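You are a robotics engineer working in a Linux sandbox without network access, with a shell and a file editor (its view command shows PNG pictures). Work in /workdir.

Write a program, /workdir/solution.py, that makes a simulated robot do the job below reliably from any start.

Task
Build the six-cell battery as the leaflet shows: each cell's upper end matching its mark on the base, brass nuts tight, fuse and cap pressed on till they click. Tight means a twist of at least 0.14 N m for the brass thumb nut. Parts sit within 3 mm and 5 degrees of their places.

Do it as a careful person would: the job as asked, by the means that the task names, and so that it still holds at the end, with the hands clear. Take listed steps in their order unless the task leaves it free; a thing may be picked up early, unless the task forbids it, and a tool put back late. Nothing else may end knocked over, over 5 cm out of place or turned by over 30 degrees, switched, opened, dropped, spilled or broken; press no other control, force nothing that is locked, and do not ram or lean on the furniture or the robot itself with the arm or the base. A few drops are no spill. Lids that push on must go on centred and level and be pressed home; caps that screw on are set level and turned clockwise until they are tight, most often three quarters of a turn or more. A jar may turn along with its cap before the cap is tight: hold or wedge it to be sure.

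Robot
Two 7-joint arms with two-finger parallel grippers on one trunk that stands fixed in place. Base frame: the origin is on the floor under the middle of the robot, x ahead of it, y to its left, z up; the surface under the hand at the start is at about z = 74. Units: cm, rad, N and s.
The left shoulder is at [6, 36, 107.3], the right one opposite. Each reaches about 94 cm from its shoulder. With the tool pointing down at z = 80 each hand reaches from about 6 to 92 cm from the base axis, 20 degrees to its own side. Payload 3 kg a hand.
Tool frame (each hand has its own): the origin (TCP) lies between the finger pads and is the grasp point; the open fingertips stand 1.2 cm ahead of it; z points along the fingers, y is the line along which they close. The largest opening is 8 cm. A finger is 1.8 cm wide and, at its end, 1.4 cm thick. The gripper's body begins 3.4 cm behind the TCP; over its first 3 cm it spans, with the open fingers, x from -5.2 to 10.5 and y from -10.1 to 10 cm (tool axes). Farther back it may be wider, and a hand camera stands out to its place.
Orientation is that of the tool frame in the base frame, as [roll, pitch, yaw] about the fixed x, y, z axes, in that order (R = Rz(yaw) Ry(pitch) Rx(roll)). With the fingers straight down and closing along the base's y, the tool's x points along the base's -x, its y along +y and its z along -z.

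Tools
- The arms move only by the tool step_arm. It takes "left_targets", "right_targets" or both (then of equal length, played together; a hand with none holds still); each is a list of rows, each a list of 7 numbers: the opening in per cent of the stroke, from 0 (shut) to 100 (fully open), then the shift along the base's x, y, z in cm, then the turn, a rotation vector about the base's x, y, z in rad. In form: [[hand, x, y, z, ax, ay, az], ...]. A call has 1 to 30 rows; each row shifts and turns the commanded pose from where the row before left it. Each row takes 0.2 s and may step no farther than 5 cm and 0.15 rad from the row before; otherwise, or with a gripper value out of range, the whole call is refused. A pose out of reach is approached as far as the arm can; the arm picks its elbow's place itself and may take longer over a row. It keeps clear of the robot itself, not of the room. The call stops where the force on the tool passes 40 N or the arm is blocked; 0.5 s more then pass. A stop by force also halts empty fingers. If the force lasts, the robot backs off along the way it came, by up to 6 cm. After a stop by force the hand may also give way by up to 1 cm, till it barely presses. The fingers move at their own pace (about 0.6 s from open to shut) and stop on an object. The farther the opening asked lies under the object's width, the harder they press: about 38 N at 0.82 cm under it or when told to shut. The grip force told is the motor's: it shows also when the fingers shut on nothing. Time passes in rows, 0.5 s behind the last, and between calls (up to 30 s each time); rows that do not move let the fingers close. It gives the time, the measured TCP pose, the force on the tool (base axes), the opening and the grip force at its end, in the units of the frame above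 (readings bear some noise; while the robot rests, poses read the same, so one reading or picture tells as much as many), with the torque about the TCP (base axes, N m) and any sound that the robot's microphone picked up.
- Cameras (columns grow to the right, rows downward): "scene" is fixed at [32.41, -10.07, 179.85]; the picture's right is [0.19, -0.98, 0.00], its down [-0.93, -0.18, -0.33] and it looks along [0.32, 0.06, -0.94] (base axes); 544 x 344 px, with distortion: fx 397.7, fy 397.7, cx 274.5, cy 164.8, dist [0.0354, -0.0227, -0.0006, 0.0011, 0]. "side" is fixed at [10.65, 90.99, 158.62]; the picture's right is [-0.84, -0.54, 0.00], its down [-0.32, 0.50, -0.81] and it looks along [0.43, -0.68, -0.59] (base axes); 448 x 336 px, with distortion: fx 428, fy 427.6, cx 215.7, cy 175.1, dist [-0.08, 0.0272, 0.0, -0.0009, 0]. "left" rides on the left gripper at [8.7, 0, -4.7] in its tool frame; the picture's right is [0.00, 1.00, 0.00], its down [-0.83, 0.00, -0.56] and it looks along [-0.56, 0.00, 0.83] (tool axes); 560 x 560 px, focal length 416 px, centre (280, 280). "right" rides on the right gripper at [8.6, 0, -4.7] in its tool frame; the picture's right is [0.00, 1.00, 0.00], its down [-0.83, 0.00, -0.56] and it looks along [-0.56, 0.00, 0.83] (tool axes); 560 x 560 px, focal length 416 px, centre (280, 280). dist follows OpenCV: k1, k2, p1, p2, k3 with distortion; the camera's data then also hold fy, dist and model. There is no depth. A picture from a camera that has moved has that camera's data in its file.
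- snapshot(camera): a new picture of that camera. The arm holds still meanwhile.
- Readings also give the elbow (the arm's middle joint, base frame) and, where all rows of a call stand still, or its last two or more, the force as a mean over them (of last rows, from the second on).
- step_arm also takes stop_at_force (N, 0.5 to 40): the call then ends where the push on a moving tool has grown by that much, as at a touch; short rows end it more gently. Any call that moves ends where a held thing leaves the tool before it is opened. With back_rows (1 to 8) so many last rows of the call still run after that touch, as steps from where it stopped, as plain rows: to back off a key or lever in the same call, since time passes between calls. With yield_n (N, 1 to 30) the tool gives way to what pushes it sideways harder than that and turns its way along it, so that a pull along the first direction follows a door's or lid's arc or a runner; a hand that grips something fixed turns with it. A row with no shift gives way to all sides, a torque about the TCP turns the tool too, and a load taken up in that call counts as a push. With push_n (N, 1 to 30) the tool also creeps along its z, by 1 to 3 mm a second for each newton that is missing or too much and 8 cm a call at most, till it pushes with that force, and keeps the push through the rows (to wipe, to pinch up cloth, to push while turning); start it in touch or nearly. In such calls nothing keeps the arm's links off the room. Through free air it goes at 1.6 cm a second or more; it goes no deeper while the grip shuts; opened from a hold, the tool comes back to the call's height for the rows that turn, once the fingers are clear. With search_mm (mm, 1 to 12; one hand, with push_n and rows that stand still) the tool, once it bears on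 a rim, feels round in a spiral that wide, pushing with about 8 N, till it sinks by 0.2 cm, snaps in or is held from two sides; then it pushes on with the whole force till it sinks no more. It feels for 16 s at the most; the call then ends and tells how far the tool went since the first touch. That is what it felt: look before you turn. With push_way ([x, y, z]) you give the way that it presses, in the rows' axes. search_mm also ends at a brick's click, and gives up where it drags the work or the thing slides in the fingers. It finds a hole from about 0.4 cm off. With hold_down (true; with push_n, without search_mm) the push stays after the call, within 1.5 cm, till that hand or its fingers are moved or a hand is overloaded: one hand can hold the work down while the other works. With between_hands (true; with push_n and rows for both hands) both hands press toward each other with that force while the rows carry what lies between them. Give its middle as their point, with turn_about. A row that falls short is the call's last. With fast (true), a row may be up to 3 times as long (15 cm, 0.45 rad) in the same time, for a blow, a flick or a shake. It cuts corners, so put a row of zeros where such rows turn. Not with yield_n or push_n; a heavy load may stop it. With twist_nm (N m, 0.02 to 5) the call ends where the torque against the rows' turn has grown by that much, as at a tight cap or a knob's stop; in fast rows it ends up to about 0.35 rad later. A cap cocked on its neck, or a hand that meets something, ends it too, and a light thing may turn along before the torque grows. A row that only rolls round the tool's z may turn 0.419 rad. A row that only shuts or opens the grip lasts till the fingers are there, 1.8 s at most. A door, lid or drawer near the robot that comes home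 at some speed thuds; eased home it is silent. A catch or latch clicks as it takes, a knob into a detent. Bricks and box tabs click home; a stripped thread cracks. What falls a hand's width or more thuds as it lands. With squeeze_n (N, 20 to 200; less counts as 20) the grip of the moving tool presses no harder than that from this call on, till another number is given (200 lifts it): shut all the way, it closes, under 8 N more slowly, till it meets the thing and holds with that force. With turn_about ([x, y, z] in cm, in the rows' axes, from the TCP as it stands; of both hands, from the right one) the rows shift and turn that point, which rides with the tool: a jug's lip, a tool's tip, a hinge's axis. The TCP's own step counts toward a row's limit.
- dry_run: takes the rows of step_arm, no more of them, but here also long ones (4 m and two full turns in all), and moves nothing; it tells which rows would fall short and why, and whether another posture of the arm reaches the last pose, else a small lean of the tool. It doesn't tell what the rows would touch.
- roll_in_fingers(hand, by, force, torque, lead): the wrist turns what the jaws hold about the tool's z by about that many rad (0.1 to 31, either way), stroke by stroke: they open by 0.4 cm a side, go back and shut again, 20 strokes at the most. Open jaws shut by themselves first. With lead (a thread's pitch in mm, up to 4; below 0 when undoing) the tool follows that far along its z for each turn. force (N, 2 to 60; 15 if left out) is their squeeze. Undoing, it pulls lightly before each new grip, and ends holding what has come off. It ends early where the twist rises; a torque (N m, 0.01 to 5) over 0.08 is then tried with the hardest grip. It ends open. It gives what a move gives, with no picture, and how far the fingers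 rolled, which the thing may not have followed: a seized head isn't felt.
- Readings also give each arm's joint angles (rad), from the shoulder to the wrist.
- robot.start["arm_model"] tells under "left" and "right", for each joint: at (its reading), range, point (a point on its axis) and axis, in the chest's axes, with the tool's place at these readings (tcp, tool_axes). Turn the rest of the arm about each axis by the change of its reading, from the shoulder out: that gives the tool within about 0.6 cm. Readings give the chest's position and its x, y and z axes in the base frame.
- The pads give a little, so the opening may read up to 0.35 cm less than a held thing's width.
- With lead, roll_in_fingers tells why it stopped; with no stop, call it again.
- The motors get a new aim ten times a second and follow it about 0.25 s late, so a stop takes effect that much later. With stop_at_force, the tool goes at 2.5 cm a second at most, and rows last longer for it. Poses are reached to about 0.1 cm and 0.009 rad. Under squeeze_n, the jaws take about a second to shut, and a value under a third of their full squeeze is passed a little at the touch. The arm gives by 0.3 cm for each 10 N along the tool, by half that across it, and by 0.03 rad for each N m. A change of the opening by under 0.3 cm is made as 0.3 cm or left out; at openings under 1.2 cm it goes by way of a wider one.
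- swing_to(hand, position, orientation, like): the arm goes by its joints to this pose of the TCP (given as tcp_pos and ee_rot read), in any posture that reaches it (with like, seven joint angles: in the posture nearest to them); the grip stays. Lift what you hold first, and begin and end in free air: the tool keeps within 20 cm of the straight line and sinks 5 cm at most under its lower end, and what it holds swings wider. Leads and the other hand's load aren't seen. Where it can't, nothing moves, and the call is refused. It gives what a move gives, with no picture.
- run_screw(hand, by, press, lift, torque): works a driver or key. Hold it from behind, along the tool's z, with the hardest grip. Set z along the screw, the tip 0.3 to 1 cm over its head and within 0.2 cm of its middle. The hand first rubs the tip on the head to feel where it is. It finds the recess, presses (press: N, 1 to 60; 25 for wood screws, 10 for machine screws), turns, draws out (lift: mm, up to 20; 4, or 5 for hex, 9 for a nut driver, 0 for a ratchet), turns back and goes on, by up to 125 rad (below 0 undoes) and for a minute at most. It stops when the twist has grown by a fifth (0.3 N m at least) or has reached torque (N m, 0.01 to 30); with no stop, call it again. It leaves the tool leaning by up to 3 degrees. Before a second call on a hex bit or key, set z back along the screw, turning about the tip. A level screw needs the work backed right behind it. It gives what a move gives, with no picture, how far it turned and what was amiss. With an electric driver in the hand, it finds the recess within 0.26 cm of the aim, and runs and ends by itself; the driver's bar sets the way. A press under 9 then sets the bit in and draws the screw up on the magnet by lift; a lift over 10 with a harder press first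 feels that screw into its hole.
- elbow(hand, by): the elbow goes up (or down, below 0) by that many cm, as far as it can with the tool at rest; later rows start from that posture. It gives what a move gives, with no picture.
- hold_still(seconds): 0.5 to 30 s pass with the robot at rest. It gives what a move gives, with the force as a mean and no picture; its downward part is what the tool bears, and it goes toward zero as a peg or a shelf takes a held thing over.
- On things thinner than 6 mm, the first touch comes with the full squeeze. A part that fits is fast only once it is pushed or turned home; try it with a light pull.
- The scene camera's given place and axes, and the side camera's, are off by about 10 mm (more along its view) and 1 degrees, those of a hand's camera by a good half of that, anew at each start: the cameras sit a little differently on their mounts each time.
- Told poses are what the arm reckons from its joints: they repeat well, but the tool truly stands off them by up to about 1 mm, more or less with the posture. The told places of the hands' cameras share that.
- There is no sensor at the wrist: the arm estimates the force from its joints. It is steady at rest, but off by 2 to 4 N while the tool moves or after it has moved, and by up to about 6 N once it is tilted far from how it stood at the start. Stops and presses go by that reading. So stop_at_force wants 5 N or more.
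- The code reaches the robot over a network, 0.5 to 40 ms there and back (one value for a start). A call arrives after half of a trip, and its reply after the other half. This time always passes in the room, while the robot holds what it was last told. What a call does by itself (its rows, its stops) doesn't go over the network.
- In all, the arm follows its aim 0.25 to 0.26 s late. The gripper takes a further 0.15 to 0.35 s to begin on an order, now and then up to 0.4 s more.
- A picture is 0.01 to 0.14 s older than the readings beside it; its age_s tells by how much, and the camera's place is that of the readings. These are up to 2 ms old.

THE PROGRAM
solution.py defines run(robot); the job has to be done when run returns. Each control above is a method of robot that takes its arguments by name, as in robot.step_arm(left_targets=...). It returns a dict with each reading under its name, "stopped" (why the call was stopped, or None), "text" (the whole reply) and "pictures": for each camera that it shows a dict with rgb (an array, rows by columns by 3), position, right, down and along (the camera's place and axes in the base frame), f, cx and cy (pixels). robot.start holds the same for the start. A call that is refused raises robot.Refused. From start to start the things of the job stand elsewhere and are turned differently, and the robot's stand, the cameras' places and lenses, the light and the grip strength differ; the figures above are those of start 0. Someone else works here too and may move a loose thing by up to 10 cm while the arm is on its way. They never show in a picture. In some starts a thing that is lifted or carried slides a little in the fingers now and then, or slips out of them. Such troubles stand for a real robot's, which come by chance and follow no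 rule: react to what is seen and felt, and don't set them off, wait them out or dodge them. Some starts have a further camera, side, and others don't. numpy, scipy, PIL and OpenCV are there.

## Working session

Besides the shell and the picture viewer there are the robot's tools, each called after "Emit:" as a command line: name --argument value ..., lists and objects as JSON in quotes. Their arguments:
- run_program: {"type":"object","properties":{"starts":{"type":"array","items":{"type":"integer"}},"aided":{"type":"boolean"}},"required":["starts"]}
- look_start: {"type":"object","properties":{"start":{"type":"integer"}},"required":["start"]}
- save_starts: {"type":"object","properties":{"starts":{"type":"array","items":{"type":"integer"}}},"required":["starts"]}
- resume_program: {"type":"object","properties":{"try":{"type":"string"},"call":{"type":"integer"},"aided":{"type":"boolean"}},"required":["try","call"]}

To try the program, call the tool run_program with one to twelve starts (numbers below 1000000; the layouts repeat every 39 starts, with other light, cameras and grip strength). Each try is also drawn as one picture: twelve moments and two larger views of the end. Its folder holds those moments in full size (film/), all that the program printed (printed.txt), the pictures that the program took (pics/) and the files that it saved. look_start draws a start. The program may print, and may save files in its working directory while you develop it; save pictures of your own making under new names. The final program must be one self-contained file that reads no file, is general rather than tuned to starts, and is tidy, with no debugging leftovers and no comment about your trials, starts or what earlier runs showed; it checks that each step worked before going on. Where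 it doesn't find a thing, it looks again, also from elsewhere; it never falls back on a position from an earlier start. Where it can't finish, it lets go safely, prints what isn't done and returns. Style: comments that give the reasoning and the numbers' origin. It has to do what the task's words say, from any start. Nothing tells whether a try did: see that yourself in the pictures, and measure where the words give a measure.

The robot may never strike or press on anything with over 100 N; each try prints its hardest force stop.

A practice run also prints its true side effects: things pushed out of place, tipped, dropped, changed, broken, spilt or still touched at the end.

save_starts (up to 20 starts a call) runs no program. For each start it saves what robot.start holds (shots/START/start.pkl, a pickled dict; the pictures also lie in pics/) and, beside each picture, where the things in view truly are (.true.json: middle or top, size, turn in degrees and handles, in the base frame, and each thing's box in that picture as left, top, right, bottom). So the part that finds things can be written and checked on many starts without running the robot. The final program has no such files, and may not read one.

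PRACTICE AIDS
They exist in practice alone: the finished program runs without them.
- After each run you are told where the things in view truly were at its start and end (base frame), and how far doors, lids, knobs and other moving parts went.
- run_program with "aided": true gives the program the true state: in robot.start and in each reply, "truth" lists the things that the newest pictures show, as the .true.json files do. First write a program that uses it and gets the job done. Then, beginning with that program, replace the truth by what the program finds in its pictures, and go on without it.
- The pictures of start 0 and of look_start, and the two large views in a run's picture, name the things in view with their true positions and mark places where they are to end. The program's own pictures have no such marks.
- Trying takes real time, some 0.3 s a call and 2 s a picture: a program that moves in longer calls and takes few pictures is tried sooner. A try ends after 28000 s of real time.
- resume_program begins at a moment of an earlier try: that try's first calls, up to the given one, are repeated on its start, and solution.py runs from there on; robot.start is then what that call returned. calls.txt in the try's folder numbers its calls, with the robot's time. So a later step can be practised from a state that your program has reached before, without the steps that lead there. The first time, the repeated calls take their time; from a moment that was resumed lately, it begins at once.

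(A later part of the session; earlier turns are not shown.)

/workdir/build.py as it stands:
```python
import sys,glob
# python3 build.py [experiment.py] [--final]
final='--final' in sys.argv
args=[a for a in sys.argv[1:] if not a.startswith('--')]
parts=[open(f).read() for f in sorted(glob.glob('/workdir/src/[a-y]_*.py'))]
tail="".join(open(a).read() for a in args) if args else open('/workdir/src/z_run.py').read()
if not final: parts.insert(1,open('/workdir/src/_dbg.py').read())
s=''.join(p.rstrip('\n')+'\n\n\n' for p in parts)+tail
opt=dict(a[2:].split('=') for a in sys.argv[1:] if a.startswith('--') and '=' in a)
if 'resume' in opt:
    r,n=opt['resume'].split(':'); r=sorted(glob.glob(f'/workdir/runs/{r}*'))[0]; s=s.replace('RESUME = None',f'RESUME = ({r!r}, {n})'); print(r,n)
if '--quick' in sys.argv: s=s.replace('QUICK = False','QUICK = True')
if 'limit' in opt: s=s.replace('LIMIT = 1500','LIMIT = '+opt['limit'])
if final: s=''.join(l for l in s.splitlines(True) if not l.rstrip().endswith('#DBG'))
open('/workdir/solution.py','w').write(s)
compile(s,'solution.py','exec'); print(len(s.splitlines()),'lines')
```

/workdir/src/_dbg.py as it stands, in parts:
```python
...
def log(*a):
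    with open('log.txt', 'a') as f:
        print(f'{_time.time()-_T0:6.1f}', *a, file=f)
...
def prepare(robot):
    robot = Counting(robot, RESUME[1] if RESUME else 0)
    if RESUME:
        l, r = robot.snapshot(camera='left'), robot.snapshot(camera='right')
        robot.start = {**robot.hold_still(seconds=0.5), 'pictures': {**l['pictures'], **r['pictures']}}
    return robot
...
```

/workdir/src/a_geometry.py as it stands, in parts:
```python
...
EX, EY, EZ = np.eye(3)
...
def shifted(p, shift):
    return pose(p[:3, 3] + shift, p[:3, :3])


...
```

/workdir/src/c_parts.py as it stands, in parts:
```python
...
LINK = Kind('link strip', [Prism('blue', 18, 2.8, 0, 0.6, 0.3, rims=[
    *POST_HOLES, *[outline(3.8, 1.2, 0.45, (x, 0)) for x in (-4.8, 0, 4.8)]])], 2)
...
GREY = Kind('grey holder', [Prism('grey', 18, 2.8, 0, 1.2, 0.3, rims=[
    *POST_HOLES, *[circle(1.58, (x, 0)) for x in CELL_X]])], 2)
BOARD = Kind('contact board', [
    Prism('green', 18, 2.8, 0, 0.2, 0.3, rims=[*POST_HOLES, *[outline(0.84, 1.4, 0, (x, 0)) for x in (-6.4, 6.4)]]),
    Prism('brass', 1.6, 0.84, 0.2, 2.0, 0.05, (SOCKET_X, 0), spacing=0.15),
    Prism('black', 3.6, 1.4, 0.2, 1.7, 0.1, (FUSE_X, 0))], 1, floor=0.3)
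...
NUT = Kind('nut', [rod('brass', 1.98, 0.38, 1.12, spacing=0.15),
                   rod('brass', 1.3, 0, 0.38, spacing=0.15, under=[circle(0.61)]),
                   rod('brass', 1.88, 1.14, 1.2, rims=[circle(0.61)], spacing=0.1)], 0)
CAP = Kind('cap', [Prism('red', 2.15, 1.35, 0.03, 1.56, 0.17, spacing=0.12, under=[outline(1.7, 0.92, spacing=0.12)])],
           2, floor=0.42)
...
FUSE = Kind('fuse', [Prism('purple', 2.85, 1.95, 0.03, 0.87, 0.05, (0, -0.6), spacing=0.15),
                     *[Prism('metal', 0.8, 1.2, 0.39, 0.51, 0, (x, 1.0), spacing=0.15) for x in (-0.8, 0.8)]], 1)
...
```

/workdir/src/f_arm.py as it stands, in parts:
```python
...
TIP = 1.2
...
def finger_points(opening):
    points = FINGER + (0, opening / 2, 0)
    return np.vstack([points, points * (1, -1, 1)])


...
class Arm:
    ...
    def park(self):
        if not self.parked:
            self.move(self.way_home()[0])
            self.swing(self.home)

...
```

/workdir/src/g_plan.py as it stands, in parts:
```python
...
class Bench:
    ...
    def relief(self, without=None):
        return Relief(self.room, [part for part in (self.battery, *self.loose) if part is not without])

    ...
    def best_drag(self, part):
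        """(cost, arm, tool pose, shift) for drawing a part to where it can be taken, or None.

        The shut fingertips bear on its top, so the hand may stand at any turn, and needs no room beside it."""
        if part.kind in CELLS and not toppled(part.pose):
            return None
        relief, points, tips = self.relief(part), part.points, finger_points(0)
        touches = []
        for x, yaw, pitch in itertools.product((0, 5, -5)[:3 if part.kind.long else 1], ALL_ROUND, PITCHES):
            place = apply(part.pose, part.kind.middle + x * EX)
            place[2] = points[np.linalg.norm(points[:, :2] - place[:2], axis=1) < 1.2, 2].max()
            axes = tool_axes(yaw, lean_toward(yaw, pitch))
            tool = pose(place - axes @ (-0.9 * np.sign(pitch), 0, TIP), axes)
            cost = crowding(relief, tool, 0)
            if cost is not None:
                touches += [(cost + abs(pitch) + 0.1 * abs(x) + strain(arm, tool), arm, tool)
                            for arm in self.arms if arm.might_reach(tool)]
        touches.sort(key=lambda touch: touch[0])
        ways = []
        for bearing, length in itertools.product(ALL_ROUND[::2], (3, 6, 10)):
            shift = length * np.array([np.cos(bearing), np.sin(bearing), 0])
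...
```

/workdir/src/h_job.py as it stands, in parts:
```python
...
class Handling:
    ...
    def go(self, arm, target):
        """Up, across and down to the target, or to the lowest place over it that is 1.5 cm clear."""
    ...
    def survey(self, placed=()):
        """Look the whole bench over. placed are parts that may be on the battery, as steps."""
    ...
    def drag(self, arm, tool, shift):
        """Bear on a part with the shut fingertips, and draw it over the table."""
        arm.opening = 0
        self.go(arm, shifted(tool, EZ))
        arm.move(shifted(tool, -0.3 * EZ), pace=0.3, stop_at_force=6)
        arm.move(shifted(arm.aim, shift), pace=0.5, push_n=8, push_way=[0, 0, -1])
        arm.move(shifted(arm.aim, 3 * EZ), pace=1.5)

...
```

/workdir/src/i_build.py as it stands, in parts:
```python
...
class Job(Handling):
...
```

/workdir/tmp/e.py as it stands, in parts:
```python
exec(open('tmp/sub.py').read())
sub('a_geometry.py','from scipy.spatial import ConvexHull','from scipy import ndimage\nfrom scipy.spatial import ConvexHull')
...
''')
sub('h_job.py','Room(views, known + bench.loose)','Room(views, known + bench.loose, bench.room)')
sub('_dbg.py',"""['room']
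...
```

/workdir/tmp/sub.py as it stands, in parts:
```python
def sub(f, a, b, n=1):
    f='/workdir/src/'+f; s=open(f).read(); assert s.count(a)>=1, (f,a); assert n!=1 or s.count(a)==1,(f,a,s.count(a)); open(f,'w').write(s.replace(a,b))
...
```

```bash
cd /workdir && cat src/i_build.py
```

```text
# ---------------------------------------------------------------------------
# Building the battery
# ---------------------------------------------------------------------------

# The posts' thread moves a nut by this much for each turn; a stroke uses most of the wrist's range.
PITCH, NUT_STROKE = 0.08, 300 * DEG
# The TCP over a nut's underside, so that the fingertips keep 2 mm off the cover, and the opening round it.
NUT_GRIP, NUT_OPENING = 1.4 * EZ, 3.0
# The task asks for 0.14 N m; half as much again allows for the robot's estimate of it.
TIGHT = 0.22
# Where a part is aimed when it didn't go in: off by most of the 1 mm that the chamfers catch, and
# first across the line of closing, which is the way that the camera looks and measures worst.
# Each row is for one hold: a part that is set down and taken afresh is known best.
AIMS = [[(0, 0), (0.09, 0), (-0.09, 0)], [(0, 0), (0, 0.09), (0, -0.09)], [(0, 0), (0.18, 0), (-0.18, 0)]]


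class Job(Handling):
    def __init__(self, robot):
        super().__init__(robot)
        # Whether the bench has to be looked over, and whether this step's part has been let go in its place.
        self.stale, self.released = True, False
        self.tight, self.misses = False, 0

    def locate(self, views, hidden_by=(), firm=False):
        """Measure the battery. Once the cover is on, it is the top that matters, not the base.

        firm takes its height and level as known, which leaves less doubt about its place."""
        battery = self.bench.battery
        covered = any(step.kind is COVER for step in STEPS[:self.done])
        shape = [prism for prism in battery.kind.shape if prism.high > 8.9 or not covered]
        hidden_by = [*hidden_by, *self.bench.hiding(battery)]
        guess = level((*battery.pose[:2, 3], TABLE), yaw_of(battery.pose))
        spread = np.array([1, 1, 0.002, 1e-4, 1e-4, 0.1] if firm else [1, 1, 0.5, 0.015, 0.015, 0.1])
        where, score = guess, 0.0
        for reaches in ((0.6, 0.3, 0.15, 0.07, 0.05), (1.8, 1.2, 0.6, 0.3, 0.15, 0.07, 0.05)):
            found = confirm(battery.kind, views, guess, spread * reaches[0], reaches, hidden_by,
                            guess @ pose((0, 0, 9 * covered)), shape)
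            where, score = max((where, score), found, key=lambda fit: fit[1])
            if score > 2 * PRESENT:
                break
        log('LOCATE', len(views), round(score, 2), round(score, 2), where[:3, 3], difference(battery.pose, where))  #DBG
        if score < PRESENT:
            raise Trouble('the battery is no longer where it was')
        battery.pose = where

    def height_of(self, step, where):
        """How high the higher foot of a part stands over the base's underside."""
        return apply(inverse(self.bench.battery.pose), step.feet(where))[:, 2].max()

    def put_on(self, arm, step):
        """Put the part in the hand in its place. False if that can't be done as it is held."""
        battery = self.bench.battery
        for aim in AIMS[self.misses % len(AIMS)]:
            # A small part that was not taken squarely from a flat top is measured poorly,
            # so it is only tried like that when taking it afresh has not helped.
            if step.kind in SMALL and not arm.load.square and self.misses < 3:
                break
            put = self.bench.best_put(arm, step)
            log('PUT', arm.side, step.kind.name, aim, put)  #DBG
            if not put:
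                return False
            spin, release = put

            def tool_at(z):
                tool = step.place(battery.pose, z, spin) @ inverse(arm.held)
                return shifted(tool, aim[0] * np.cross(tool[:3, 1], EZ) + aim[1] * tool[:3, 1])

            over = max(step.mouth, POST_TOP) + 1.0
            views = self.views_from(arm, tool_at(over) @ pose((0, 0, -2.5)), 6)
            self.locate(views, firm=step.kind in SMALL)
            self.go(arm, tool_at(over))
            self.measure_load(arm)
            arm.move(tool_at(over))
            if not arm.move(tool_at(step.mouth + 0.45), pace=1, stop_at_force=8):
                continue
            # Part and battery are now in one picture, so the camera's errors are the same for both.
            self.locate([*views, self.measure_load(arm)], firm=step.kind in SMALL)
            arm.settle(tool_at(step.mouth + 0.45), step.feet(arm.held))
            log('AT', apply(inverse(battery.pose), step.feet(arm.pose @ arm.held)).ravel())  #DBG
            # The arm gives by 0.03 cm for each newton, so it is aimed that much past the seat.
            last = release if release > step.seat else step.seat - 0.03 * step.force - 0.1
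            first = step.mouth - 2 * step.bite if step.kind.long else last
            self.rig.heard = ''
            arm.move(shifted(arm.aim, (first - step.mouth - 0.45) * EZ), pace=0.2, stop_at_force=step.force)
            # A strip that has missed a post swings in the fingers with hardly any force, so look.
            self.measure_load(arm)
            height = self.height_of(step, arm.pose @ arm.held)
            log('IN', round(height, 2), self.rig.clicked)  #DBG
            if height < step.mouth - step.bite or self.rig.clicked:
                if step.kind.long:
                    now = self.height_of(step, arm.aim @ arm.held)
                    arm.move(shifted(arm.aim, (last - now) * EZ), pace=0.5, stop_at_force=step.force)
                    log('DOWN TO', round(self.height_of(step, arm.pose @ arm.held), 2))  #DBG
                self.released = True
                if step.kind is NUT:
                    # Of the 0.5 cm down to the cover, half is enough to have it safely on the thread.
                    arm.load = None
                    self.run_down(arm, self.stroke(arm, (arm.pose @ arm.held)[:3, 3], NUT_STROKE)[0], 0.2)
                self.let_go(arm)
                return True
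            arm.move(shifted(arm.aim, 1.5 * EZ), pace=0.5)
        self.misses += 1
        return False

    def over_battery(self, step, z, arm=None, yaws=(0, 1, 2, 3), x=None):
        """The handiest arm and upright tool pose at a height over a step's place, clear of the posts."""
        battery, relief = self.bench.battery.pose, self.bench.relief()
        options = []
        for other, k in itertools.product(self.arms, yaws):
            place = apply(battery, (step.x if x is None else x, 0, z))
            tool = pose(place, tool_axes(yaw_of(battery) + k * np.pi / 2))
            if other.might_reach(tool) and headroom(relief.wide, apply(tool, HAND)) > 0.1:
                turn_to = abs(other.wrist_turn(tool) - other.wrist_turn(other.aim))
                options.append((strain(other, tool) + 0.1 * turn_to + other.parked, other, tool))
        if not options:
            raise Trouble(f'no hand can get over the {step.kind.name}')
        return min(options, key=lambda option: option[0])[1:]

    def seen_on(self, step):
        """The pose in which this step's part is seen on the battery, or None."""
        battery, kind = self.bench.battery, step.kind
        arm, tool = self.over_battery(step, max(step.seat, 5) + 9.5, yaws=(1, 3) if kind in (FUSE, CAP) else (0, 2))
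        arm.opening = STROKE
        views = self.views_from(arm, tool, 6)
        self.locate(views, Part(kind, step.place(battery.pose, step.seat)).solids(), kind in (FUSE, CAP))
        hidden_by = [prism.solid(battery.pose, -0.06) for prism in battery.kind.shape]
        best = None, 0.0
        for z in np.arange(step.seat, step.mouth + 0.1, 0.4):
            guess = step.place(battery.pose, z)
            where, share = fit(kind.shape, views, guess, [0.1, 0.1, 0.3, 0.02, 0.05, 0.02 if kind.alike else 0.001],
                               (0.25, 0.12, 0.06), hidden_by, guess @ inverse(step.upright))
            # The battery is full of edges, so here the paint counts in full.
            best = max(best, (where, share * painted_share(kind, views, where, hidden_by)), key=lambda fit: fit[1])
            if best[1] > 1.9 * kind.floor:
                break
        log('SEEN', kind.name, round(best[1], 2), best[0] is not None and apply(inverse(battery.pose), step.feet(best[0])).ravel())  #DBG
        return best[0] if best[1] > 0.6 * kind.floor else None

    def press(self, step, where, force):
        """Push a part home with the shut fingertips, a strip at its higher end."""
        feet = apply(inverse(self.bench.battery.pose), step.feet(where))
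        x = 4 * np.sign(feet[feet[:, 2].argmax(), 0]) if step.kind.long else step.x
        x = FUSE_X if step.kind is BOARD and x > 0 else x
        top = max(prism.high for prism in step.shape if np.abs(prism.points[:, 0] - x).min() < 1.1)
        arm, tool = self.over_battery(step, top + TIP, yaws=(1, 3) if step.kind in (FUSE, CAP) else (0, 2), x=x)
        above = shifted(tool, (feet[:, 2].max() - step.seat + 0.8) * EZ)
        arm.opening = 0
        self.go(arm, above)
        arm.move(above, stop_at_force=8)
        arm.move(shifted(tool, -(0.03 * force + 0.1) * EZ), pace=0.2, stop_at_force=force)
        log('PRESSED', force, round(arm.pose[2, 3] - tool[2, 3], 2), self.rig.clicked)  #DBG
        arm.move(above)

    def check(self, step):
        """Whether this step's part is in its place, after pressing it home if need be."""
        for force in (20, 28, 34, None):
            where = self.seen_on(step)
            if where is None:
                return False
            over = self.height_of(step, where) - step.seat
            over -= QUICK * (step.kind is NUT)  #DBG
            # A nut is tightened later, and the next strip pushes the link strip down. A catch takes
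            # hold up to 2.5 mm over its seat, and the height is measured to a millimetre or so.
            caught = step.kind in (FUSE, CAP) and self.rig.clicked
            seated = over < {NUT: 0.42, LINK: 2.0}.get(step.kind, 0.36 if caught else 0.22)
            if seated and (caught or step.kind not in (FUSE, CAP) or force is None):
                return True
            if force and step.kind is NUT:
                self.screw_down(step, 0.25)
            elif force:
                self.press(step, where, force)
        raise Failure(f'the {step.kind.name} stays {over:.1f} cm over its seat')

    def see_nut(self, arm, guess):
        """The nut between the open fingers: the middle of its underside."""
        view = arm.look()
        where, score = confirm(NUT, [view], pose(guess), [0.2, 0.2, 0.1, 0.003, 0.003, 0.001], (0.25, 0.12, 0.05, 0.03))
        log('NUT', round(score, 2), apply(inverse(self.bench.battery.pose), where[:3, 3]))  #DBG
        if score < 0.7 * PRESENT:
            raise Trouble('the nut is not where it was')
        # One view tells the height poorly, but the nut can't be under its seat.
        return np.maximum(where[:3, 3], (-np.inf, -np.inf, self.bench.battery.pose[2, 3] + NUT_SEAT))

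    def grip_nut(self, arm, nut, angle, squeeze):
        """Shut the fingers on the nut, with the wrist turned back for a stroke of that angle."""
        arm.move(pose(nut + NUT_GRIP, arm.aim[:3, :3]))
        arm.move(pose(nut + NUT_GRIP, arm.upright(nut, angle / 2)))
        arm.grip(0, squeeze_n=squeeze)

    def stroke(self, arm, nut, angle, pace=0.41, twist=0.3):
        """Turn the nut in the fingers clockwise and open them.

        Gives where the nut is then, and whether the twist stopped the stroke."""
        # 4 N from above make the thread catch. A row that only rolls the tool may turn 0.419 rad.
        arm.move(shifted(arm.aim, -0.12 * EZ))
        count = int(angle / pace) + 1
        before = arm.pose  #DBG
        free = arm.follow([arm.aim @ level((0, 0, 0), angle * (k + 1) / count) for k in range(count)], twist_nm=twist)
        log('STROKE', round(angle, 2), free, round(wrap(yaw_of(before) - yaw_of(arm.pose)), 2), arm.reading('gripper_force'))  #DBG
        arm.grip(NUT_OPENING)
        return self.see_nut(arm, nut - PITCH * angle / (2 * np.pi) * EZ), not free

    def run_down(self, arm, nut, depth):
        """Screw the nut between the open fingers so much further down its post.

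        The lightest grip slips on a seated nut before the battery turns along."""
        count = int(depth / PITCH * 2 * np.pi / NUT_STROKE + 0.9)
        for _ in range(count):
            if QUICK: break  #DBG
            angle = min(depth / PITCH * 2 * np.pi / count, NUT_STROKE)
            self.grip_nut(arm, nut, angle, 20)
            nut, _ = self.stroke(arm, nut, angle)
        return nut

    def reach_for_nut(self, step):
        """Bring open fingers round a nut on its post. Gives the arm, the nut's place and its gap over the cover."""
        where = self.seen_on(step)
        if where is None:
            raise Trouble('a nut was not seen on its post')
        arm, _ = self.over_battery(step, step.seat + 1.4)
        tool = pose(where[:3, 3] + NUT_GRIP, arm.upright(where[:3, 3], 0))
        arm.opening = NUT_OPENING
        self.go(arm, tool)
        arm.move(tool, pace=1, stop_at_force=8)
        return arm, self.see_nut(arm, where[:3, 3]), self.height_of(step, where) - step.seat

    def screw_down(self, step, gap):
        """Screw a nut down till about that gap is left under it."""
        arm, nut, now = self.reach_for_nut(step)
        self.run_down(arm, nut, now - gap)
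        self.let_go(arm)

    def tighten(self, step):
        """Seat a nut, then turn it with the hardest grip till the twist has stopped the wrist twice.

        The strokes are short, as the battery may turn along from some 0.25 N m on. A weak grip
        slips at about that twist, so a nut that stays seated through all rounds is tight as well."""
        arm, nut, gap = self.reach_for_nut(step)
        nut, stops = self.run_down(arm, nut, gap + PITCH / 4), 0
        for _ in range(6):
            self.grip_nut(arm, nut, 0, 200)
            nut, stopped = self.stroke(arm, nut, 0.7, 0.14, TIGHT)
            truth(self, 'nut')  #DBG
            stops += stopped
            if stops == 2:
                break
            if not stopped:
                nut = self.run_down(arm, nut, 0.8 * PITCH)
        self.let_go(arm)
        where = self.seen_on(step)
        if where is None or self.height_of(step, where) > step.seat + 0.12:
            raise Trouble('a nut did not come down on the cover')

    def tighten_nuts(self):
        """The stack rests on the cells, 2 cm inside the posts, so one nut alone would lever its far
        end up. Hence neither is tightened before the other is nearly down, and the first one again."""
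        first, second = [step for step in STEPS if step.kind is NUT]
        if QUICK: self.tight = True; return True  #DBG
        self.screw_down(second, PITCH / 2)
        for step in (first, second, first):
            self.tighten(step)
        self.tight = True
        return True

    def fetch(self, step, parts):
        """One move toward having one of the parts in a hand."""
        pick = self.bench.next_pick(step, parts)
        if not pick or pick[0] > 4 * self.bench.DETOUR:
            drag = next(filter(None, map(self.bench.best_drag, parts)), None)
            log('DRAG', pick and pick[0], drag and (drag[0], drag[1].side, drag[2][:3, 3], drag[2][:3, 2], drag[3]))  #DBG
            if drag and (not pick or drag[0] + 3 * self.bench.DETOUR < pick[0]):
                self.stale = True
                return self.drag(*drag[1:])
        if not pick:
            raise Trouble(f'there is no way to take the {parts[0].kind.name}')
        _, arm, grasp = pick
        log('PICK', round(pick[0], 2), arm.side, grasp.part.kind.name)  #DBG
        if grasp.part.inspected:
            self.take(arm, grasp)
        else:
            self.inspect(arm, grasp)

    def set_aside(self, arm, step):
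        spot = self.bench.staging_spot(arm, step)
        if not spot:
            raise Trouble(f'there is no room to set the {arm.load.kind.name} down')
        log('STAGE', round(spot[0], 2))  #DBG
        self.set_down(arm, spot[1])

    def holder(self):
        return next((arm for arm in self.arms if arm.load), None)

    def place_base(self):
        """One move toward having the base where both hands can work on it. True when it is."""
        if RESUME: return True  #DBG
        site = self.bench.better_site()
        if site and not site[1].part.inspected:
            self.inspect(*site[:2])
            return False
        if site:
            arm, grasp, tool = site
            self.take(arm, grasp)
            try:
                self.set_down(arm, tool)
            finally:
                self.stale = True
        return True

    def clear_site(self):
        """One move toward having no part so near the base that the battery would hem it in."""
        if RESUME: return True  #DBG
        if self.holder():
            self.set_aside(self.holder(), None)
            return False
        parts = [part for part in self.bench.hemmed_in() if self.bench.any_pick(part, self.bench.relief(part))]
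        if parts:
            self.fetch(None, parts)
        return not parts

    def advance(self):
        """One move toward the next step's part being in its place. True when it is."""
        step, arm = STEPS[self.done], self.holder()
        if self.released:
            if not self.check(step):
                self.released = False
                raise Trouble(f'the {step.kind.name} did not stay in its place')
            self.done, self.released, self.misses = self.done + 1, False, 0
            self.bench.battery.kind = BUILT[self.done]
            truth(self, step.kind.name)  #DBG
            return True
        if not arm:
            parts = [part for part in self.bench.loose if part.kind is step.kind]
            if not parts:
                raise Trouble(f'the {step.kind.name} was not found')
            # A toppled one comes first, before the battery grows and hems it in.
            self.fetch(step, [part for part in parts if toppled(part.pose)] or parts)
        elif arm.load.kind is not step.kind or not self.put_on(arm, step):
            self.set_aside(arm, step)
        return False

    def persist(self, move):
        """Repeat a move until it says that it is done, looking the bench over after any trouble."""
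        troubles = []
        for _ in range(60):
            checkpoint(self)  #DBG
            try:
                if self.stale:
                    self.survey(STEPS[self.done:][:self.released])
                    self.stale = False
                for arm in self.arms:
                    arm.straighten()
                if move():
                    return
            except (Trouble, self.rig.robot.Refused) as trouble:
                log('TROUBLE', trouble)  #DBG
                truth(self, 'all')  #DBG
                self.stale = True
                troubles.append(str(trouble))
                if len(troubles) > 11:
                    break
        raise Failure(troubles[-1] if troubles else 'the moves led nowhere')

    def build(self):
        self.persist(self.place_base)
        self.persist(self.clear_site)
        for step in STEPS[self.done:]:
            if step.kind is FUSE and not self.tight:
                self.persist(self.tighten_nuts)
            self.persist(self.advance)

    def withdraw(self):
        """Set down whatever a hand still holds, and take both hands well clear."""
        for arm in sorted(self.arms, key=lambda arm: arm.parked):
            try:
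                if arm.load:
                    self.set_aside(arm, None)
            except (Trouble, self.rig.robot.Refused) as trouble:
                print(f'While setting down: {trouble}.')
            arm.park()
```

```bash
cd /workdir && python3 - <<'E'
exec(open('tmp/sub.py').read())
sub('src/g_plan.py','axes @ (-0.9 * np.sign(pitch), 0, TIP)','axes @ (0.9 * np.sign(pitch), 0, TIP)')
sub('src/g_plan.py','relief, points, tips = self.relief(part), part.points, finger_points(0)','relief, points = self.relief(part), part.points')
E
cat tmp/sub.py; ls exp; cat > exp/drag.py <<'E'
def run(robot):
    robot = prepare(robot)
    job = Job(robot)
    job.survey()
    def tr(word):
        r = job.rig.robot.snapshot(camera='scene')
        return [(t['centre'], t.get('yaw'), t.get('tilt')) for t in r['truth'] if word in t['name']]
    for kind, word in ((GREY, 'cell holder'), (FUSE, 'fuse'), (CAP, 'socket cap'), (NUT, 'brass'), (LINK, 'link'), (BOARD, 'contact')):
        part = [p for p in job.bench.loose if p.kind is kind][0]
        d = job.bench.best_drag(part)
        log('DRAG', kind.name, d and (d[0], d[1].side, d[2][:3, 3], d[2][:3, 2], d[3]))
        if not d: continue
        for a in job.arms: a.park()
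        log('BEFORE', tr(word))
        job.drag(*d[1:])
        for a in job.arms: a.park()
        log('AFTER', tr(word))
        part.pose = shifted(part.pose, d[3])
E
python3 build.py exp/drag.py --limit=1500
```

```text
def sub(f, a, b, n=1):
    f='/workdir/src/'+f; s=open(f).read(); assert s.count(a)>=1, (f,a); assert n!=1 or s.count(a)==1,(f,a,s.count(a)); open(f,'w').write(s.replace(a,b))
def between(f, a, b, new):
    f='/workdir/src/'+f; s=open(f).read(); i=s.index(a); j=s.index(b,i) if b else len(s); open(f,'w').write(s[:i]+new+s[j:])
common.py
d1.py
d2.py
d3.py
d4.py
e1.py
e2.py
e3.py
e4.py
e5.py
e6.py
e7.py
e8.py
e9.py
s2.py
survey.py
topple.py
2357 linesTraceback (most recent call last):
  File "<stdin>", line 2, in <module>
  File "<string>", line 2, in sub
FileNotFoundError: [Errno 2] No such file or directory: '/workdir/src/src/g_plan.py'
```

Emit:
run_program --starts '[116,43]' --aided true

```text
start 116: the program ran to its end; ended at 203 s after 133 calls; force stops 1, the hardest at 40 N; side effects: none; picture: runs/041_start116/film.png
truly, at the start (base frame, cm): battery base middle [59.5, -3.9, 79.4], turned 173.0 degrees; link strip middle [58.2, 22.2, 75.7], turned -90.0 degrees; black cell holder middle [50.9, 15.8, 75.7], turned -107.0 degrees; grey cell holder middle [76.4, 2.3, 74.6], turned -83.0 degrees; contact board middle [72.5, 28.6, 76.4], turned 73.0 degrees; battery cover middle [64.2, 22.2, 75.9], turned -90.0 degrees; lithium cell middle [57.3, 2.9, 77.5], turned 63.0 degrees; lithium cell middle [68.2, -16.8, 78.1], turned -94.0 degrees; lithium cell middle [43.2, -13.8, 77.5], turned -156.0 degrees; lithium cell middle [73.7, -11.9, 78.1], turned -94.0 degrees; lithium cell middle [69.5, -28.2, 77.5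], turned -51.0 degrees; lithium cell middle [67.9, -22.0, 78.1], turned -94.0 degrees; brass thumb nut middle [45.0, 8.8, 74.6], turned -155.0 degrees; brass thumb nut middle [50.4, -31.2, 74.6], turned -62.0 degrees; purple fuse middle [66.2, 6.0, 74.4], turned -46.0 degrees; red socket cap middle [45.9, -8.3, 74.8], turned 134.0 degrees
truly, at the end (base frame, cm): battery base middle [59.3, -4.0, 79.4], turned 172.0 degrees; link strip middle [59.4, 24.7, 75.7], turned -89.0 degrees; black cell holder middle [50.7, 18.3, 75.3], turned -84.0 degrees; grey cell holder middle [71.2, 4.9, 74.6], turned -90.0 degrees; contact board middle [76.4, 30.2, 76.3], turned 73.0 degrees; battery cover middle [65.0, 24.9, 75.9], turned -88.0 degrees; lithium cell middle [57.3, 2.9, 77.5], turned 63.0 degrees; lithium cell middle [68.2, -16.8, 78.1], turned -94.0 degrees; lithium cell middle [43.2, -13.8, 77.5], turned -156.0 degrees; lithium cell middle [73.7, -11.9, 78.1], turned -94.0 degrees; lithium cell middle [69.5, -28.2, 77.5], turned -51.0 degrees; lithium cell middle [67.9, -22.0, 78.1], turned -94.0 degrees; brass thumb nut middle [45.0, 8.8, 74.6], turned -155.0 degrees; brass thumb nut middle [53.0, -31.2, 74.6], turned -62.0 degrees; purple fuse middle [65.0, 8.4, 74.4], turned -46.0 degrees; red socket cap middle [45.9, -8.3, 74.8], turned 135.0 degrees

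start 43: the program ran to its end; ended at 206 s after 134 calls; force stops 4, the hardest at 40 N; side effects: none; picture: runs/041_start43/film.png
truly, at the start (base frame, cm): battery base middle [67.8, 7.7, 79.4], turned -175.0 degrees; link strip middle [70.4, 42.1, 75.6], turned 92.0 degrees; black cell holder middle [52.9, 35.9, 75.3], turned 56.0 degrees; grey cell holder middle [47.7, 21.8, 74.6], turned -176.0 degrees; contact board middle [79.4, 43.8, 76.4], turned -91.0 degrees; battery cover middle [69.0, 19.8, 74.5], turned 140.0 degrees; lithium cell middle [73.4, 1.6, 77.5], turned 97.0 degrees; lithium cell middle [72.0, -9.6, 78.1], turned -94.0 degrees; lithium cell middle [75.8, -23.2, 77.5], turned 69.0 degrees; lithium cell middle [77.6, -4.8, 78.1], turned -94.0 degrees; lithium cell middle [62.3, -17.3, 77.5], turned -21.0 degrees; lithium cell middle [71.7, -14.8, 78.1], turned -94.0 degrees; brass thumb nut middle [49.3, -6.7, 74.6], turned -166.0 degrees; brass thumb nut middle [55.2, 14.9, 74.6], turned 108.0 degrees; purple fuse middle [83.8, 17.9, 74.4], turned -37.0 degrees; red socket cap middle [42.4, -7.3, 74.8], turned 17.0 degrees
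truly, at the end (base frame, cm): battery base middle [67.8, 7.7, 79.4], turned -175.0 degrees; link strip middle [67.9, 40.7, 75.5], turned 92.0 degrees; black cell holder middle [52.9, 35.9, 75.3], turned 56.0 degrees; grey cell holder middle [47.7, 21.8, 74.6], turned -176.0 degrees; contact board middle [76.4, 43.5, 76.4], turned -91.0 degrees; battery cover middle [69.0, 19.8, 74.5], turned 140.0 degrees; lithium cell middle [73.4, 1.6, 77.5], turned 97.0 degrees; lithium cell middle [72.0, -9.6, 78.1], turned -94.0 degrees; lithium cell middle [75.8, -23.2, 77.5], turned 69.0 degrees; lithium cell middle [77.6, -4.8, 78.1], turned -94.0 degrees; lithium cell middle [62.3, -17.3, 77.5], turned -21.0 degrees; lithium cell middle [71.7, -14.8, 78.1], turned -94.0 degrees; brass thumb nut middle [49.6, -6.6, 74.6], turned -165.0 degrees; brass thumb nut middle [55.2, 14.9, 74.6], turned 108.0 degrees; purple fuse middle [79.6, 20.8, 74.4], turned -33.0 degrees; red socket cap middle [42.6, -7.3, 74.8], turned 16.0 degrees
```

```bash
cd /workdir && python3 - <<'E'
exec(open('tmp/sub.py').read())
sub('g_plan.py','axes @ (-0.9 * np.sign(pitch), 0, TIP)','axes @ (0.9 * np.sign(pitch), 0, TIP)')
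sub('g_plan.py','relief, points, tips = self.relief(part), part.points, finger_points(0)','relief, points = self.relief(part), part.points')
E
for r in runs/041_start116 runs/041_start43; do sed -n '/DRAG/,$p' $r/log.txt | grep -v swing_to | sed 's/J\[[^]]*\]//' | cut -c1-330; done
```

```text
  69.9 DRAG grey holder (np.float64(1.2773665082795336), 'left', array([75.301,  2.602, 76.424]), array([ 0.134, -0.036, -0.99 ]), array([-5.196,  3.   ,  0.   ]))
  70.3 BEFORE [([50.9, 15.8, 75.7], -107.0, 26), ([76.4, 2.3, 74.6], -83.0, 0)]
  71.6     +step_arm {'left_targets': 18} t=130.8 L[75.39, 2.61, 78.19] F[0.8, 0.3, 2.4] w0.0  | 
  72.5     +step_arm {'left_targets': 7, 'stop_at_force': 6} t=133.1 L[75.5, 2.6, 76.56] F[0.7, 0.1, 3.0] w0.0  | stopped in row 7 (left hand): the force on the tool changed by as much as was asked; the commanded pose now lies on the row's line, as far along as the tool got
  74.3     +step_arm {'left_targets': 13, 'push_n': 8, 'push_way': [0, 0, -1]} t=136.2 L[70.24, 5.43, 76.56] F[1.7, -1.0, 7.8] w0.0  | 
  75.1     +step_arm {'left_targets': 3} t=137.3 L[70.19, 5.65, 79.06] F[1.0, 2.6, 0.0] w0.0  | 
  75.7     +step_arm {'left_targets': 5} t=139.0 L[70.19, 5.7, 99.55] F[2.5, 1.1, 0.0] w0.0  | 
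  76.8 AFTER [([49.7, 16.6, 75.3], -90.0, 33), ([71.2, 4.9, 74.6], -90.0, 0)]
  77.1 DRAG fuse (np.float64(0.5186407445298151), 'right', array([65.743,  5.638, 76.158]), array([ 0.,  0., -1.]), array([-1.5  ,  2.598,  0.   ]))
  77.4 BEFORE [([66.2, 6.0, 74.4], -46.0, 90)]
  78.5     +step_arm {'right_targets': 18} t=146.0 R[65.79, 5.86, 77.64] F[-1.0, 0.1, 0.2] w0.0  | 
  79.2     +step_arm {'right_targets': 7, 'stop_at_force': 6} t=148.1 R[65.8, 5.78, 76.14] F[-0.9, -0.5, 3.0] w0.0  | stopped in row 7 (right hand): the force on the tool changed by as much as was asked; the commanded pose now lies on the row's line, as far along as the tool got
  79.9     +step_arm {'right_targets': 6, 'push_n': 8, 'push_way': [0, 0, -1]} t=149.8 R[64.48, 8.36, 76.13] F[0.0, -4.2, 8.7] w0.0  | 
  80.4     +step_arm {'right_targets': 3} t=150.9 R[64.32, 8.35, 78.76] F[-0.5, -0.6, -0.5] w0.0  | 
  80.8     +step_arm {'right_targets': 5} t=152.4 R[64.36, 8.32, 99.63] F[-0.9, 0.9, -0.6] w0.0  | 
  81.9 AFTER [([65.0, 8.4, 74.4], -46.0, 90)]
  82.1 DRAG cap (np.float64(0.3540581829499198), 'right', array([45.89 , -8.302, 76.747]), array([ 0.,  0., -1.]), array([3., 0., 0.]))
  82.4 BEFORE [([45.9, -8.3, 74.8], 134.0, 0)]
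  83.2     +step_arm {'right_targets': 15} t=158.9 R[45.97, -8.21, 78.29] F[-1.3, 0.3, 0.4] w0.0  | 
  83.8     +step_arm {'right_targets': 7, 'stop_at_force': 6} t=161.0 R[46.06, -8.21, 76.85] F[-0.3, 0.5, 2.1] w0.0  | stopped in row 7 (right hand): the force on the tool changed by as much as was asked; the commanded pose now lies on the row's line, as far along as the tool got
  84.3     +step_arm {'right_targets': 7, 'push_n': 8, 'push_way': [0, 0, -1]} t=162.1 R[46.38, -8.26, 76.83] F[-0.2, 0.0, 1.7] w0.0  | stops so far: 1, the hardest at 40 N / stopped in row 3 (right hand): the force on the tool passed its limit at 40 N (the readings are from after the stop); the commanded pose is now the measure
  84.7     +step_arm {'right_targets': 3} t=163.2 R[46.39, -8.18, 79.83] F[0.1, 0.3, -1.3] w0.0  | stops so far: 1, the hardest at 40 N
  85.1     +step_arm {'right_targets': 5} t=164.8 R[46.45, -8.19, 99.97] F[-1.4, -0.6, -1.9] w0.0  | stops so far: 1, the hardest at 40 N
  86.0 AFTER [([45.9, -8.3, 74.8], 135.0, 0)]
  86.3 DRAG nut (np.float64(0.3476369044735709), 'right', array([ 50.382, -31.316,  76.431]), array([ 0.,  0., -1.]), array([3., 0., 0.]))
  86.7 BEFORE [([45.0, 8.8, 74.6], -155.0, 0), ([50.4, -31.2, 74.6], -62.0, 0)]
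  87.3     +step_arm {'right_targets': 11} t=169.5 R[50.49, -31.15, 77.98] F[-1.2, 0.2, 2.3] w0.0  | stops so far: 1, the hardest at 40 N
  87.9     +step_arm {'right_targets': 6, 'stop_at_force': 6} t=171.5 R[50.46, -31.15, 76.46] F[-1.2, 0.4, 1.3] w0.0  | stops so far: 1, the hardest at 40 N / stopped in row 6 (right hand): the force on the tool changed by as much as was asked; the commanded pose now lies on the row's line, as far along as the tool got
  88.8     +step_arm {'right_targets': 7, 'push_n': 8, 'push_way': [0, 0, -1]} t=173.4 R[53.56, -31.21, 76.44] F[-2.9, 0.4, 9.0] w0.0  | stops so far: 1, the hardest at 40 N
  89.2     +step_arm {'right_targets': 3} t=174.6 R[53.49, -31.21, 79.14] F[-0.6, 0.1, -1.0] w0.0  | stops so far: 1, the hardest at 40 N
  89.5     +step_arm {'right_targets': 5} t=176.1 R[53.51, -31.2, 99.66] F[-0.8, 0.3, -0.8] w0.0  | stops so far: 1, the hardest at 40 N
  90.4 AFTER [([45.0, 8.8, 74.6], -155.0, 0), ([53.0, -31.2, 74.6], -62.0, 0)]
  91.2 DRAG link strip (np.float64(1.1445709991243695), 'left', array([58.222, 22.274, 77.39 ]), array([ 0.,  0., -1.]), array([1.5  , 2.598, 0.   ]))
  91.6 BEFORE [([58.0, 22.9, 75.7], -88.0, 0)]
  92.4     +step_arm {'left_targets': 13} t=181.5 L[58.27, 22.27, 78.86] F[-0.3, 0.7, 1.1] w0.0  | stops so far: 1, the hardest at 40 N
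  93.1     +step_arm {'left_targets': 7, 'stop_at_force': 6} t=183.4 L[58.29, 22.21, 77.26] F[0.3, 1.1, 4.1] w0.0  | stops so far: 1, the hardest at 40 N
  94.3     +step_arm {'left_targets': 7, 'push_n': 8, 'push_way': [0, 0, -1]} t=185.4 L[59.76, 24.75, 77.27] F[-2.9, -0.6, 6.2] w0.0  | stops so far: 1, the hardest at 40 N
  94.9     +step_arm {'left_targets': 3} t=186.5 L[59.82, 24.81, 80.03] F[-0.6, -0.1, -0.7] w0.0  | stops so far: 1, the hardest at 40 N
  95.3     +step_arm {'left_targets': 5} t=188.0 L[59.71, 24.85, 99.86] F[1.0, 1.5, 0.1] w0.0  | stops so far: 1, the hardest at 40 N
  96.3 AFTER [([59.4, 24.7, 75.7], -89.0, 0)]
  96.8 DRAG contact board (np.float64(0.37999080504422783), 'left', array([72.551, 28.657, 76.902]), array([ 0.,  0., -1.]), array([3., 0., 0.]))
  97.1 BEFORE [([73.0, 30.4, 76.3], 78.0, 4)]
  97.9     +step_arm {'left_targets': 14} t=193.8 L[72.55, 28.55, 79.98] F[-0.6, 0.2, -0.3] w0.0  | stops so far: 1, the hardest at 40 N
  98.6     +step_arm {'left_targets': 12, 'stop_at_force': 6} t=195.8 L[72.57, 28.57, 78.35] F[-0.5, 1.6, 1.2] w0.0  | stops so far: 1, the hardest at 40 N / stopped in row 8 (left hand): the force on the tool changed by as much as was asked; the commanded pose now lies on the row's line, as far along as the tool got
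  99.8     +step_arm {'left_targets': 7, 'push_n': 8, 'push_way': [0, 0, -1]} t=197.7 L[75.7, 28.53, 78.32] F[0.3, 1.9, 7.9] w0.0  | stops so far: 1, the hardest at 40 N
 100.4     +step_arm {'left_targets': 3} t=198.9 L[75.54, 28.55, 80.89] F[-1.4, 2.0, -0.1] w0.0  | stops so far: 1, the hardest at 40 N
 101.0     +step_arm {'left_targets': 5} t=200.5 L[75.52, 28.57, 99.53] F[0.7, 2.3, 0.0] w0.0  | stops so far: 1, the hardest at 40 N
 102.6 AFTER [([76.4, 30.2, 76.3], 73.0, 4)]
  75.5 DRAG grey holder (np.float64(0.6025942232932695), 'left', array([47.616, 21.93 , 76.693]), array([ 0.,  0., -1.]), array([3., 0., 0.]))
  76.0 BEFORE [([52.9, 35.9, 75.3], 56.0, 5), ([47.7, 21.8, 74.6], -176.0, 0)]
  76.8     +step_arm {'left_targets': 12} t=133.3 L[47.66, 21.87, 78.16] F[-0.2, -2.1, 1.2] w0.0  | 
  77.4     +step_arm {'left_targets': 7, 'stop_at_force': 6} t=135.4 L[47.73, 21.85, 76.77] F[1.4, -1.8, 0.6] w1.0  | stops so far: 1, the hardest at 40 N / stopped in row 7 (left hand): the force on the tool passed its limit at 40 N (the readings are from after the stop); the commanded pose is now the measured one
  77.9     +step_arm {'left_targets': 7, 'push_n': 8, 'push_way': [0, 0, -1]} t=136.3 L[47.77, 21.87, 76.43] F[-0.7, -1.6, -0.6] w0.0  | stops so far: 2, the hardest at 40 N / stopped in row 2 (left hand): the force on the tool passed its limit at 40 N (the readings are from after the stop); the commanded pose is now the measure
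  78.4     +step_arm {'left_targets': 3} t=137.4 L[47.7, 21.83, 79.36] F[-0.7, -1.0, 1.0] w0.0  | stops so far: 2, the hardest at 40 N
  79.0     +step_arm {'left_targets': 5} t=138.9 L[47.73, 21.87, 99.94] F[0.1, 0.1, -1.0] w0.0  | stops so far: 2, the hardest at 40 N
  79.8 AFTER [([52.9, 35.9, 75.3], 56.0, 5), ([47.7, 21.8, 74.6], -176.0, 0)]
  80.3 DRAG fuse (np.float64(1.1666283331621958), 'left', array([82.389, 17.357, 75.918]), array([ 0.139,  0.   , -0.99 ]), array([-5.196,  3.   ,  0.   ]))
  80.7 BEFORE [([83.8, 17.9, 74.4], -37.0, 90)]
  81.6     +step_arm {'left_targets': 17} t=145.3 L[82.52, 17.33, 77.54] F[1.5, 0.2, -0.5] w0.0  | stops so far: 2, the hardest at 40 N
  82.1     +step_arm {'left_targets': 7, 'stop_at_force': 6} t=147.1 L[82.54, 17.32, 76.22] F[0.1, -2.1, 0.4] w0.0  | stops so far: 2, the hardest at 40 N / stopped in row 6 (left hand): the force on the tool changed by as much as was asked; the commanded pose now lies on the row's line, as far along as the tool got
  83.2     +step_arm {'left_targets': 13, 'push_n': 8, 'push_way': [0, 0, -1]} t=150.2 L[77.44, 20.25, 76.09] F[2.4, -3.0, 4.9] w0.04  | stops so far: 2, the hardest at 40 N
  83.8     +step_arm {'left_targets': 3} t=152.1 L[77.21, 20.41, 78.74] F[0.8, -0.3, -0.7] w0.0  | stops so far: 2, the hardest at 40 N
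  84.2     +step_arm {'left_targets': 5} t=153.6 L[77.18, 20.45, 99.45] F[1.1, -0.7, -0.3] w0.0  | stops so far: 2, the hardest at 40 N
  85.1 AFTER [([79.6, 20.8, 74.4], -33.0, 90)]
  85.3 DRAG cap (np.float64(0.7017148702477178), 'left', array([42.28 , -7.277, 76.758]), array([ 0.,  0., -1.]), array([3., 0., 0.]))
  85.7 BEFORE [([42.4, -7.3, 74.8], 17.0, 0)]
  86.6     +step_arm {'left_targets': 17} t=160.2 L[42.42, -7.39, 78.23] F[-2.0, 1.3, 1.3] w0.0  | stops so far: 2, the hardest at 40 N
  87.2     +step_arm {'left_targets': 7, 'stop_at_force': 6} t=162.4 L[42.39, -7.36, 76.83] F[-1.8, -2.1, 3.7] w0.0  | stops so far: 2, the hardest at 40 N / stopped in row 7 (left hand): the force on the tool changed by as much as was asked; the commanded pose now lies on the row's line, as far along as the tool got
  87.8     +step_arm {'left_targets': 7, 'push_n': 8, 'push_way': [0, 0, -1]} t=163.8 L[43.66, -7.45, 76.79] F[-3.0, 0.6, 2.6] w0.0  | stops so far: 3, the hardest at 40 N / stopped in row 5 (left hand): the force on the tool passed its limit at 40 N (the readings are from after the stop); the commanded pose is now the measured 
  88.1     +step_arm {'left_targets': 3} t=164.9 L[43.68, -7.51, 79.77] F[-1.0, -0.4, -2.1] w0.0  | stops so far: 3, the hardest at 40 N
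  88.6     +step_arm {'left_targets': 5} t=166.4 L[43.64, -7.45, 99.85] F[-0.2, -1.7, -0.9] w0.0  | stops so far: 3, the hardest at 40 N
  89.5 AFTER [([42.6, -7.3, 74.8], 16.0, 0)]
  89.9 DRAG nut (np.float64(0.34831503073370634), 'right', array([49.223, -6.721, 76.491]), array([ 0.,  0., -1.]), array([3., 0., 0.]))
  90.2 BEFORE [([49.3, -6.7, 74.6], -166.0, 0), ([55.2, 14.9, 74.6], 108.0, 0)]
  91.0     +step_arm {'right_targets': 15} t=172.2 R[49.35, -6.62, 78.21] F[-0.7, 0.3, 0.6] w0.0  | stops so far: 3, the hardest at 40 N
  91.7     +step_arm {'right_targets': 7, 'stop_at_force': 6} t=174.4 R[49.38, -6.64, 76.5] F[-0.6, 0.1, -0.3] w0.0  | stops so far: 3, the hardest at 40 N / stopped in row 7 (right hand): the force on the tool changed by as much as was asked; the commanded pose now lies on the row's line, as far along as the tool got
  92.2     +step_arm {'right_targets': 7, 'push_n': 8, 'push_way': [0, 0, -1]} t=175.5 R[49.7, -6.51, 76.49] F[-0.7, 0.1, -0.9] w0.22  | stops so far: 4, the hardest at 40 N / stopped in row 3 (right hand): the force on the tool passed its limit at 40 N (the readings are from after the stop); the commanded pose is now the measur
  92.5     +step_arm {'right_targets': 3} t=176.6 R[49.74, -6.53, 79.54] F[0.4, 0.4, 0.0] w0.0  | stops so far: 4, the hardest at 40 N
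  92.9     +step_arm {'right_targets': 5} t=178.1 R[49.72, -6.54, 100.03] F[0.9, -0.4, 0.0] w0.0  | stops so far: 4, the hardest at 40 N
  94.0 AFTER [([49.6, -6.6, 74.6], -165.0, 0), ([55.2, 14.9, 74.6], 108.0, 0)]
  94.6 DRAG link strip (np.float64(3.5255550077863713), 'left', array([70.402, 42.121, 77.12 ]), array([ 0.,  0., -1.]), array([-2.598, -1.5  ,  0.   ]))
  95.0 BEFORE [([70.4, 42.1, 75.6], 92.0, 4)]
  95.7     +step_arm {'left_targets': 12} t=183.4 L[70.5, 42.0, 78.8] F[-2.5, -0.7, 1.7] w0.0  | stops so far: 4, the hardest at 40 N
  96.3     +step_arm {'left_targets': 7, 'stop_at_force': 6} t=185.7 L[70.55, 42.05, 77.2] F[1.2, 0.5, 2.1] w0.0  | stops so far: 4, the hardest at 40 N / stopped in row 7 (left hand): the force on the tool changed by as much as was asked; the commanded pose now lies on the row's line, as far along as the tool got
  97.0     +step_arm {'left_targets': 7, 'push_n': 8, 'push_way': [0, 0, -1]} t=187.6 L[68.07, 40.64, 77.09] F[1.6, -2.4, 7.6] w0.0  | stops so far: 4, the hardest at 40 N
  97.3     +step_arm {'left_targets': 3} t=188.7 L[67.87, 40.56, 79.67] F[-0.5, -0.8, -0.7] w0.0  | stops so far: 4, the hardest at 40 N
  97.7     +step_arm {'left_targets': 5} t=190.2 L[67.85, 40.6, 99.54] F[0.6, 1.0, -0.7] w0.0  | stops so far: 4, the hardest at 40 N
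  98.8 AFTER [([67.9, 40.7, 75.5], 92.0, 4)]
  99.4 DRAG contact board (np.float64(3.948238292806022), 'left', array([79.489, 43.95 , 76.726]), array([ 0.,  0., -1.]), array([-6.,  0.,  0.]))
 100.0 BEFORE [([79.4, 43.8, 76.4], -91.0, 5)]
 101.0     +step_arm {'left_targets': 14} t=196.1 L[79.62, 43.94, 79.39] F[1.2, -1.4, 2.4] w0.0  | stops so far: 4, the hardest at 40 N
 101.7     +step_arm {'left_targets': 11, 'stop_at_force': 6} t=198.0 L[79.69, 43.96, 78.19] F[-1.2, 1.7, 3.7] w0.0  | stops so far: 4, the hardest at 40 N / stopped in row 7 (left hand): the force on the tool changed by as much as was asked; the commanded pose now lies on the row's line, as far along as the tool got
 103.0     +step_arm {'left_targets': 13, 'push_n': 8, 'push_way': [0, 0, -1]} t=201.1 L[73.83, 43.91, 76.79] F[3.9, 0.6, 8.1] w0.04  | stops so far: 4, the hardest at 40 N
 103.4     +step_arm {'left_targets': 3} t=202.2 L[73.59, 43.92, 79.34] F[-0.3, -1.6, -3.0] w0.0  | stops so far: 4, the hardest at 40 N
 103.9     +step_arm {'left_targets': 5} t=203.7 L[73.6, 43.96, 99.53] F[-0.6, 0.2, 0.1] w0.0  | stops so far: 4, the hardest at 40 N
 105.1 AFTER [([76.4, 43.5, 76.4], -91.0, 5)]
```

```bash
cd /workdir && grep -H -B2 -A1 "passed its limit" runs/03[5-9]*/log.txt runs/040*/log.txt | sed 's/J\[[^]]*\]//; s/runs.//; s/.log.txt//' | cut -c1-230 | head -90
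```

```text
036_start57-1499.8     +step_arm {'left_targets': 2} t=1181.0 L[57.32, -1.09, 87.04] F[2.5, 0.8, 2.0] w1.36  | 
036_start57-1499.8 AT [-3.8   -0.005 11.222 -4.4   -0.004 11.226]
036_start57:1508.4     +step_arm {'left_targets': 11, 'stop_at_force': 28} t=1183.4 L[57.24, -1.09, 85.94] F[2.8, 1.8, 2.0] w1.36  | heard: snap / stops so far: 1, the hardest at 40 N / stopped in row 10 (left hand): the force on 
036_start57-1509.1     picture 368 left
--
037_start58- 518.3 TAKE left cap 0.37 cost 0.7 lean 39 True [ 0.06  -0.026 -0.    -0.     0.     0.001]
037_start58- 518.9     +step_arm {'left_targets': 4, 'stop_at_force': 7} t=732.0 L[48.63, -8.57, 75.64] F[0.3, 2.8, 1.9] w2.58  | 
037_start58: 519.5     +step_arm {'left_targets': 1, 'squeeze_n': 200} t=733.0 L[48.64, -8.65, 75.76] F[0.7, 2.2, 3.8] w1.32  | stops so far: 1, the hardest at 40 N / stopped in row 1 (left hand): the force on the tool passed its 
037_start58- 519.5 GRIP 1.32 1.3500000000000003
--
040_start116- 837.7 STATE 700 8
040_start116- 838.2 PICK 2.89 right grey holder
040_start116: 838.5     +step_arm {'right_targets': 3} t=836.5 R[80.45, -8.52, 84.96] F[-1.3, -1.0, -0.1] w3.95  | stops so far: 1, the hardest at 40 N / stopped in row 3 (right hand): the force on the tool passed its limit at 40 
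040_start116- 839.3     +step_arm {'right_targets': 2, 'stop_at_force': 8} t=840.0 R[77.58, -7.2, 78.64] F[-2.2, -0.4, 1.3] w3.95  | stops so far: 1, the hardest at 40 N
--
040_start78-1056.3     picture 272 left
040_start78-1056.4 TAKE left fuse 0.85 cost 1.3 lean 23 True [-0.014  0.025  0.    -0.    -0.    -0.002]
040_start78:1056.8     +step_arm {'left_targets': 4, 'stop_at_force': 7} t=1009.3 L[83.34, 3.4, 75.45] F[1.6, 1.8, 0.7] w4.41  | stops so far: 1, the hardest at 40 N / stopped in row 4 (left hand): the force on the tool passed its
040_start78-1057.0     +step_arm {'left_targets': 1} t=1010.0 L[83.36, 3.36, 75.55] F[1.7, 1.9, 0.0] w4.41  | stops so far: 1, the hardest at 40 N
--
040_start81- 795.7     picture 223 left
040_start81- 795.8 TAKE left fuse 0.95 cost 0.0 lean 0 True [-0.003 -0.022  0.001 -0.    -0.    -0.   ]
040_start81: 796.4     +step_arm {'left_targets': 3, 'stop_at_force': 7} t=803.9 L[56.27, 11.28, 75.29] F[0.3, -0.1, 1.3] w4.06  | stops so far: 1, the hardest at 40 N / stopped in row 3 (left hand): the force on the tool passed i
040_start81- 796.6     +step_arm {'left_targets': 1} t=804.6 L[56.25, 11.3, 75.41] F[-0.6, 0.2, 1.2] w4.06  | stops so far: 1, the hardest at 40 N
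```

```bash
cd /workdir && python3 - <<'E'
exec(open('tmp/sub.py').read())
sub('h_job.py','''        arm.opening = 0
        self.go(arm, shifted(tool, EZ))''','''        arm.opening = 0.3
        self.go(arm, shifted(tool, EZ))''')
E
python3 build.py exp/drag.py --limit=1500
```

```text
2357 lines
```

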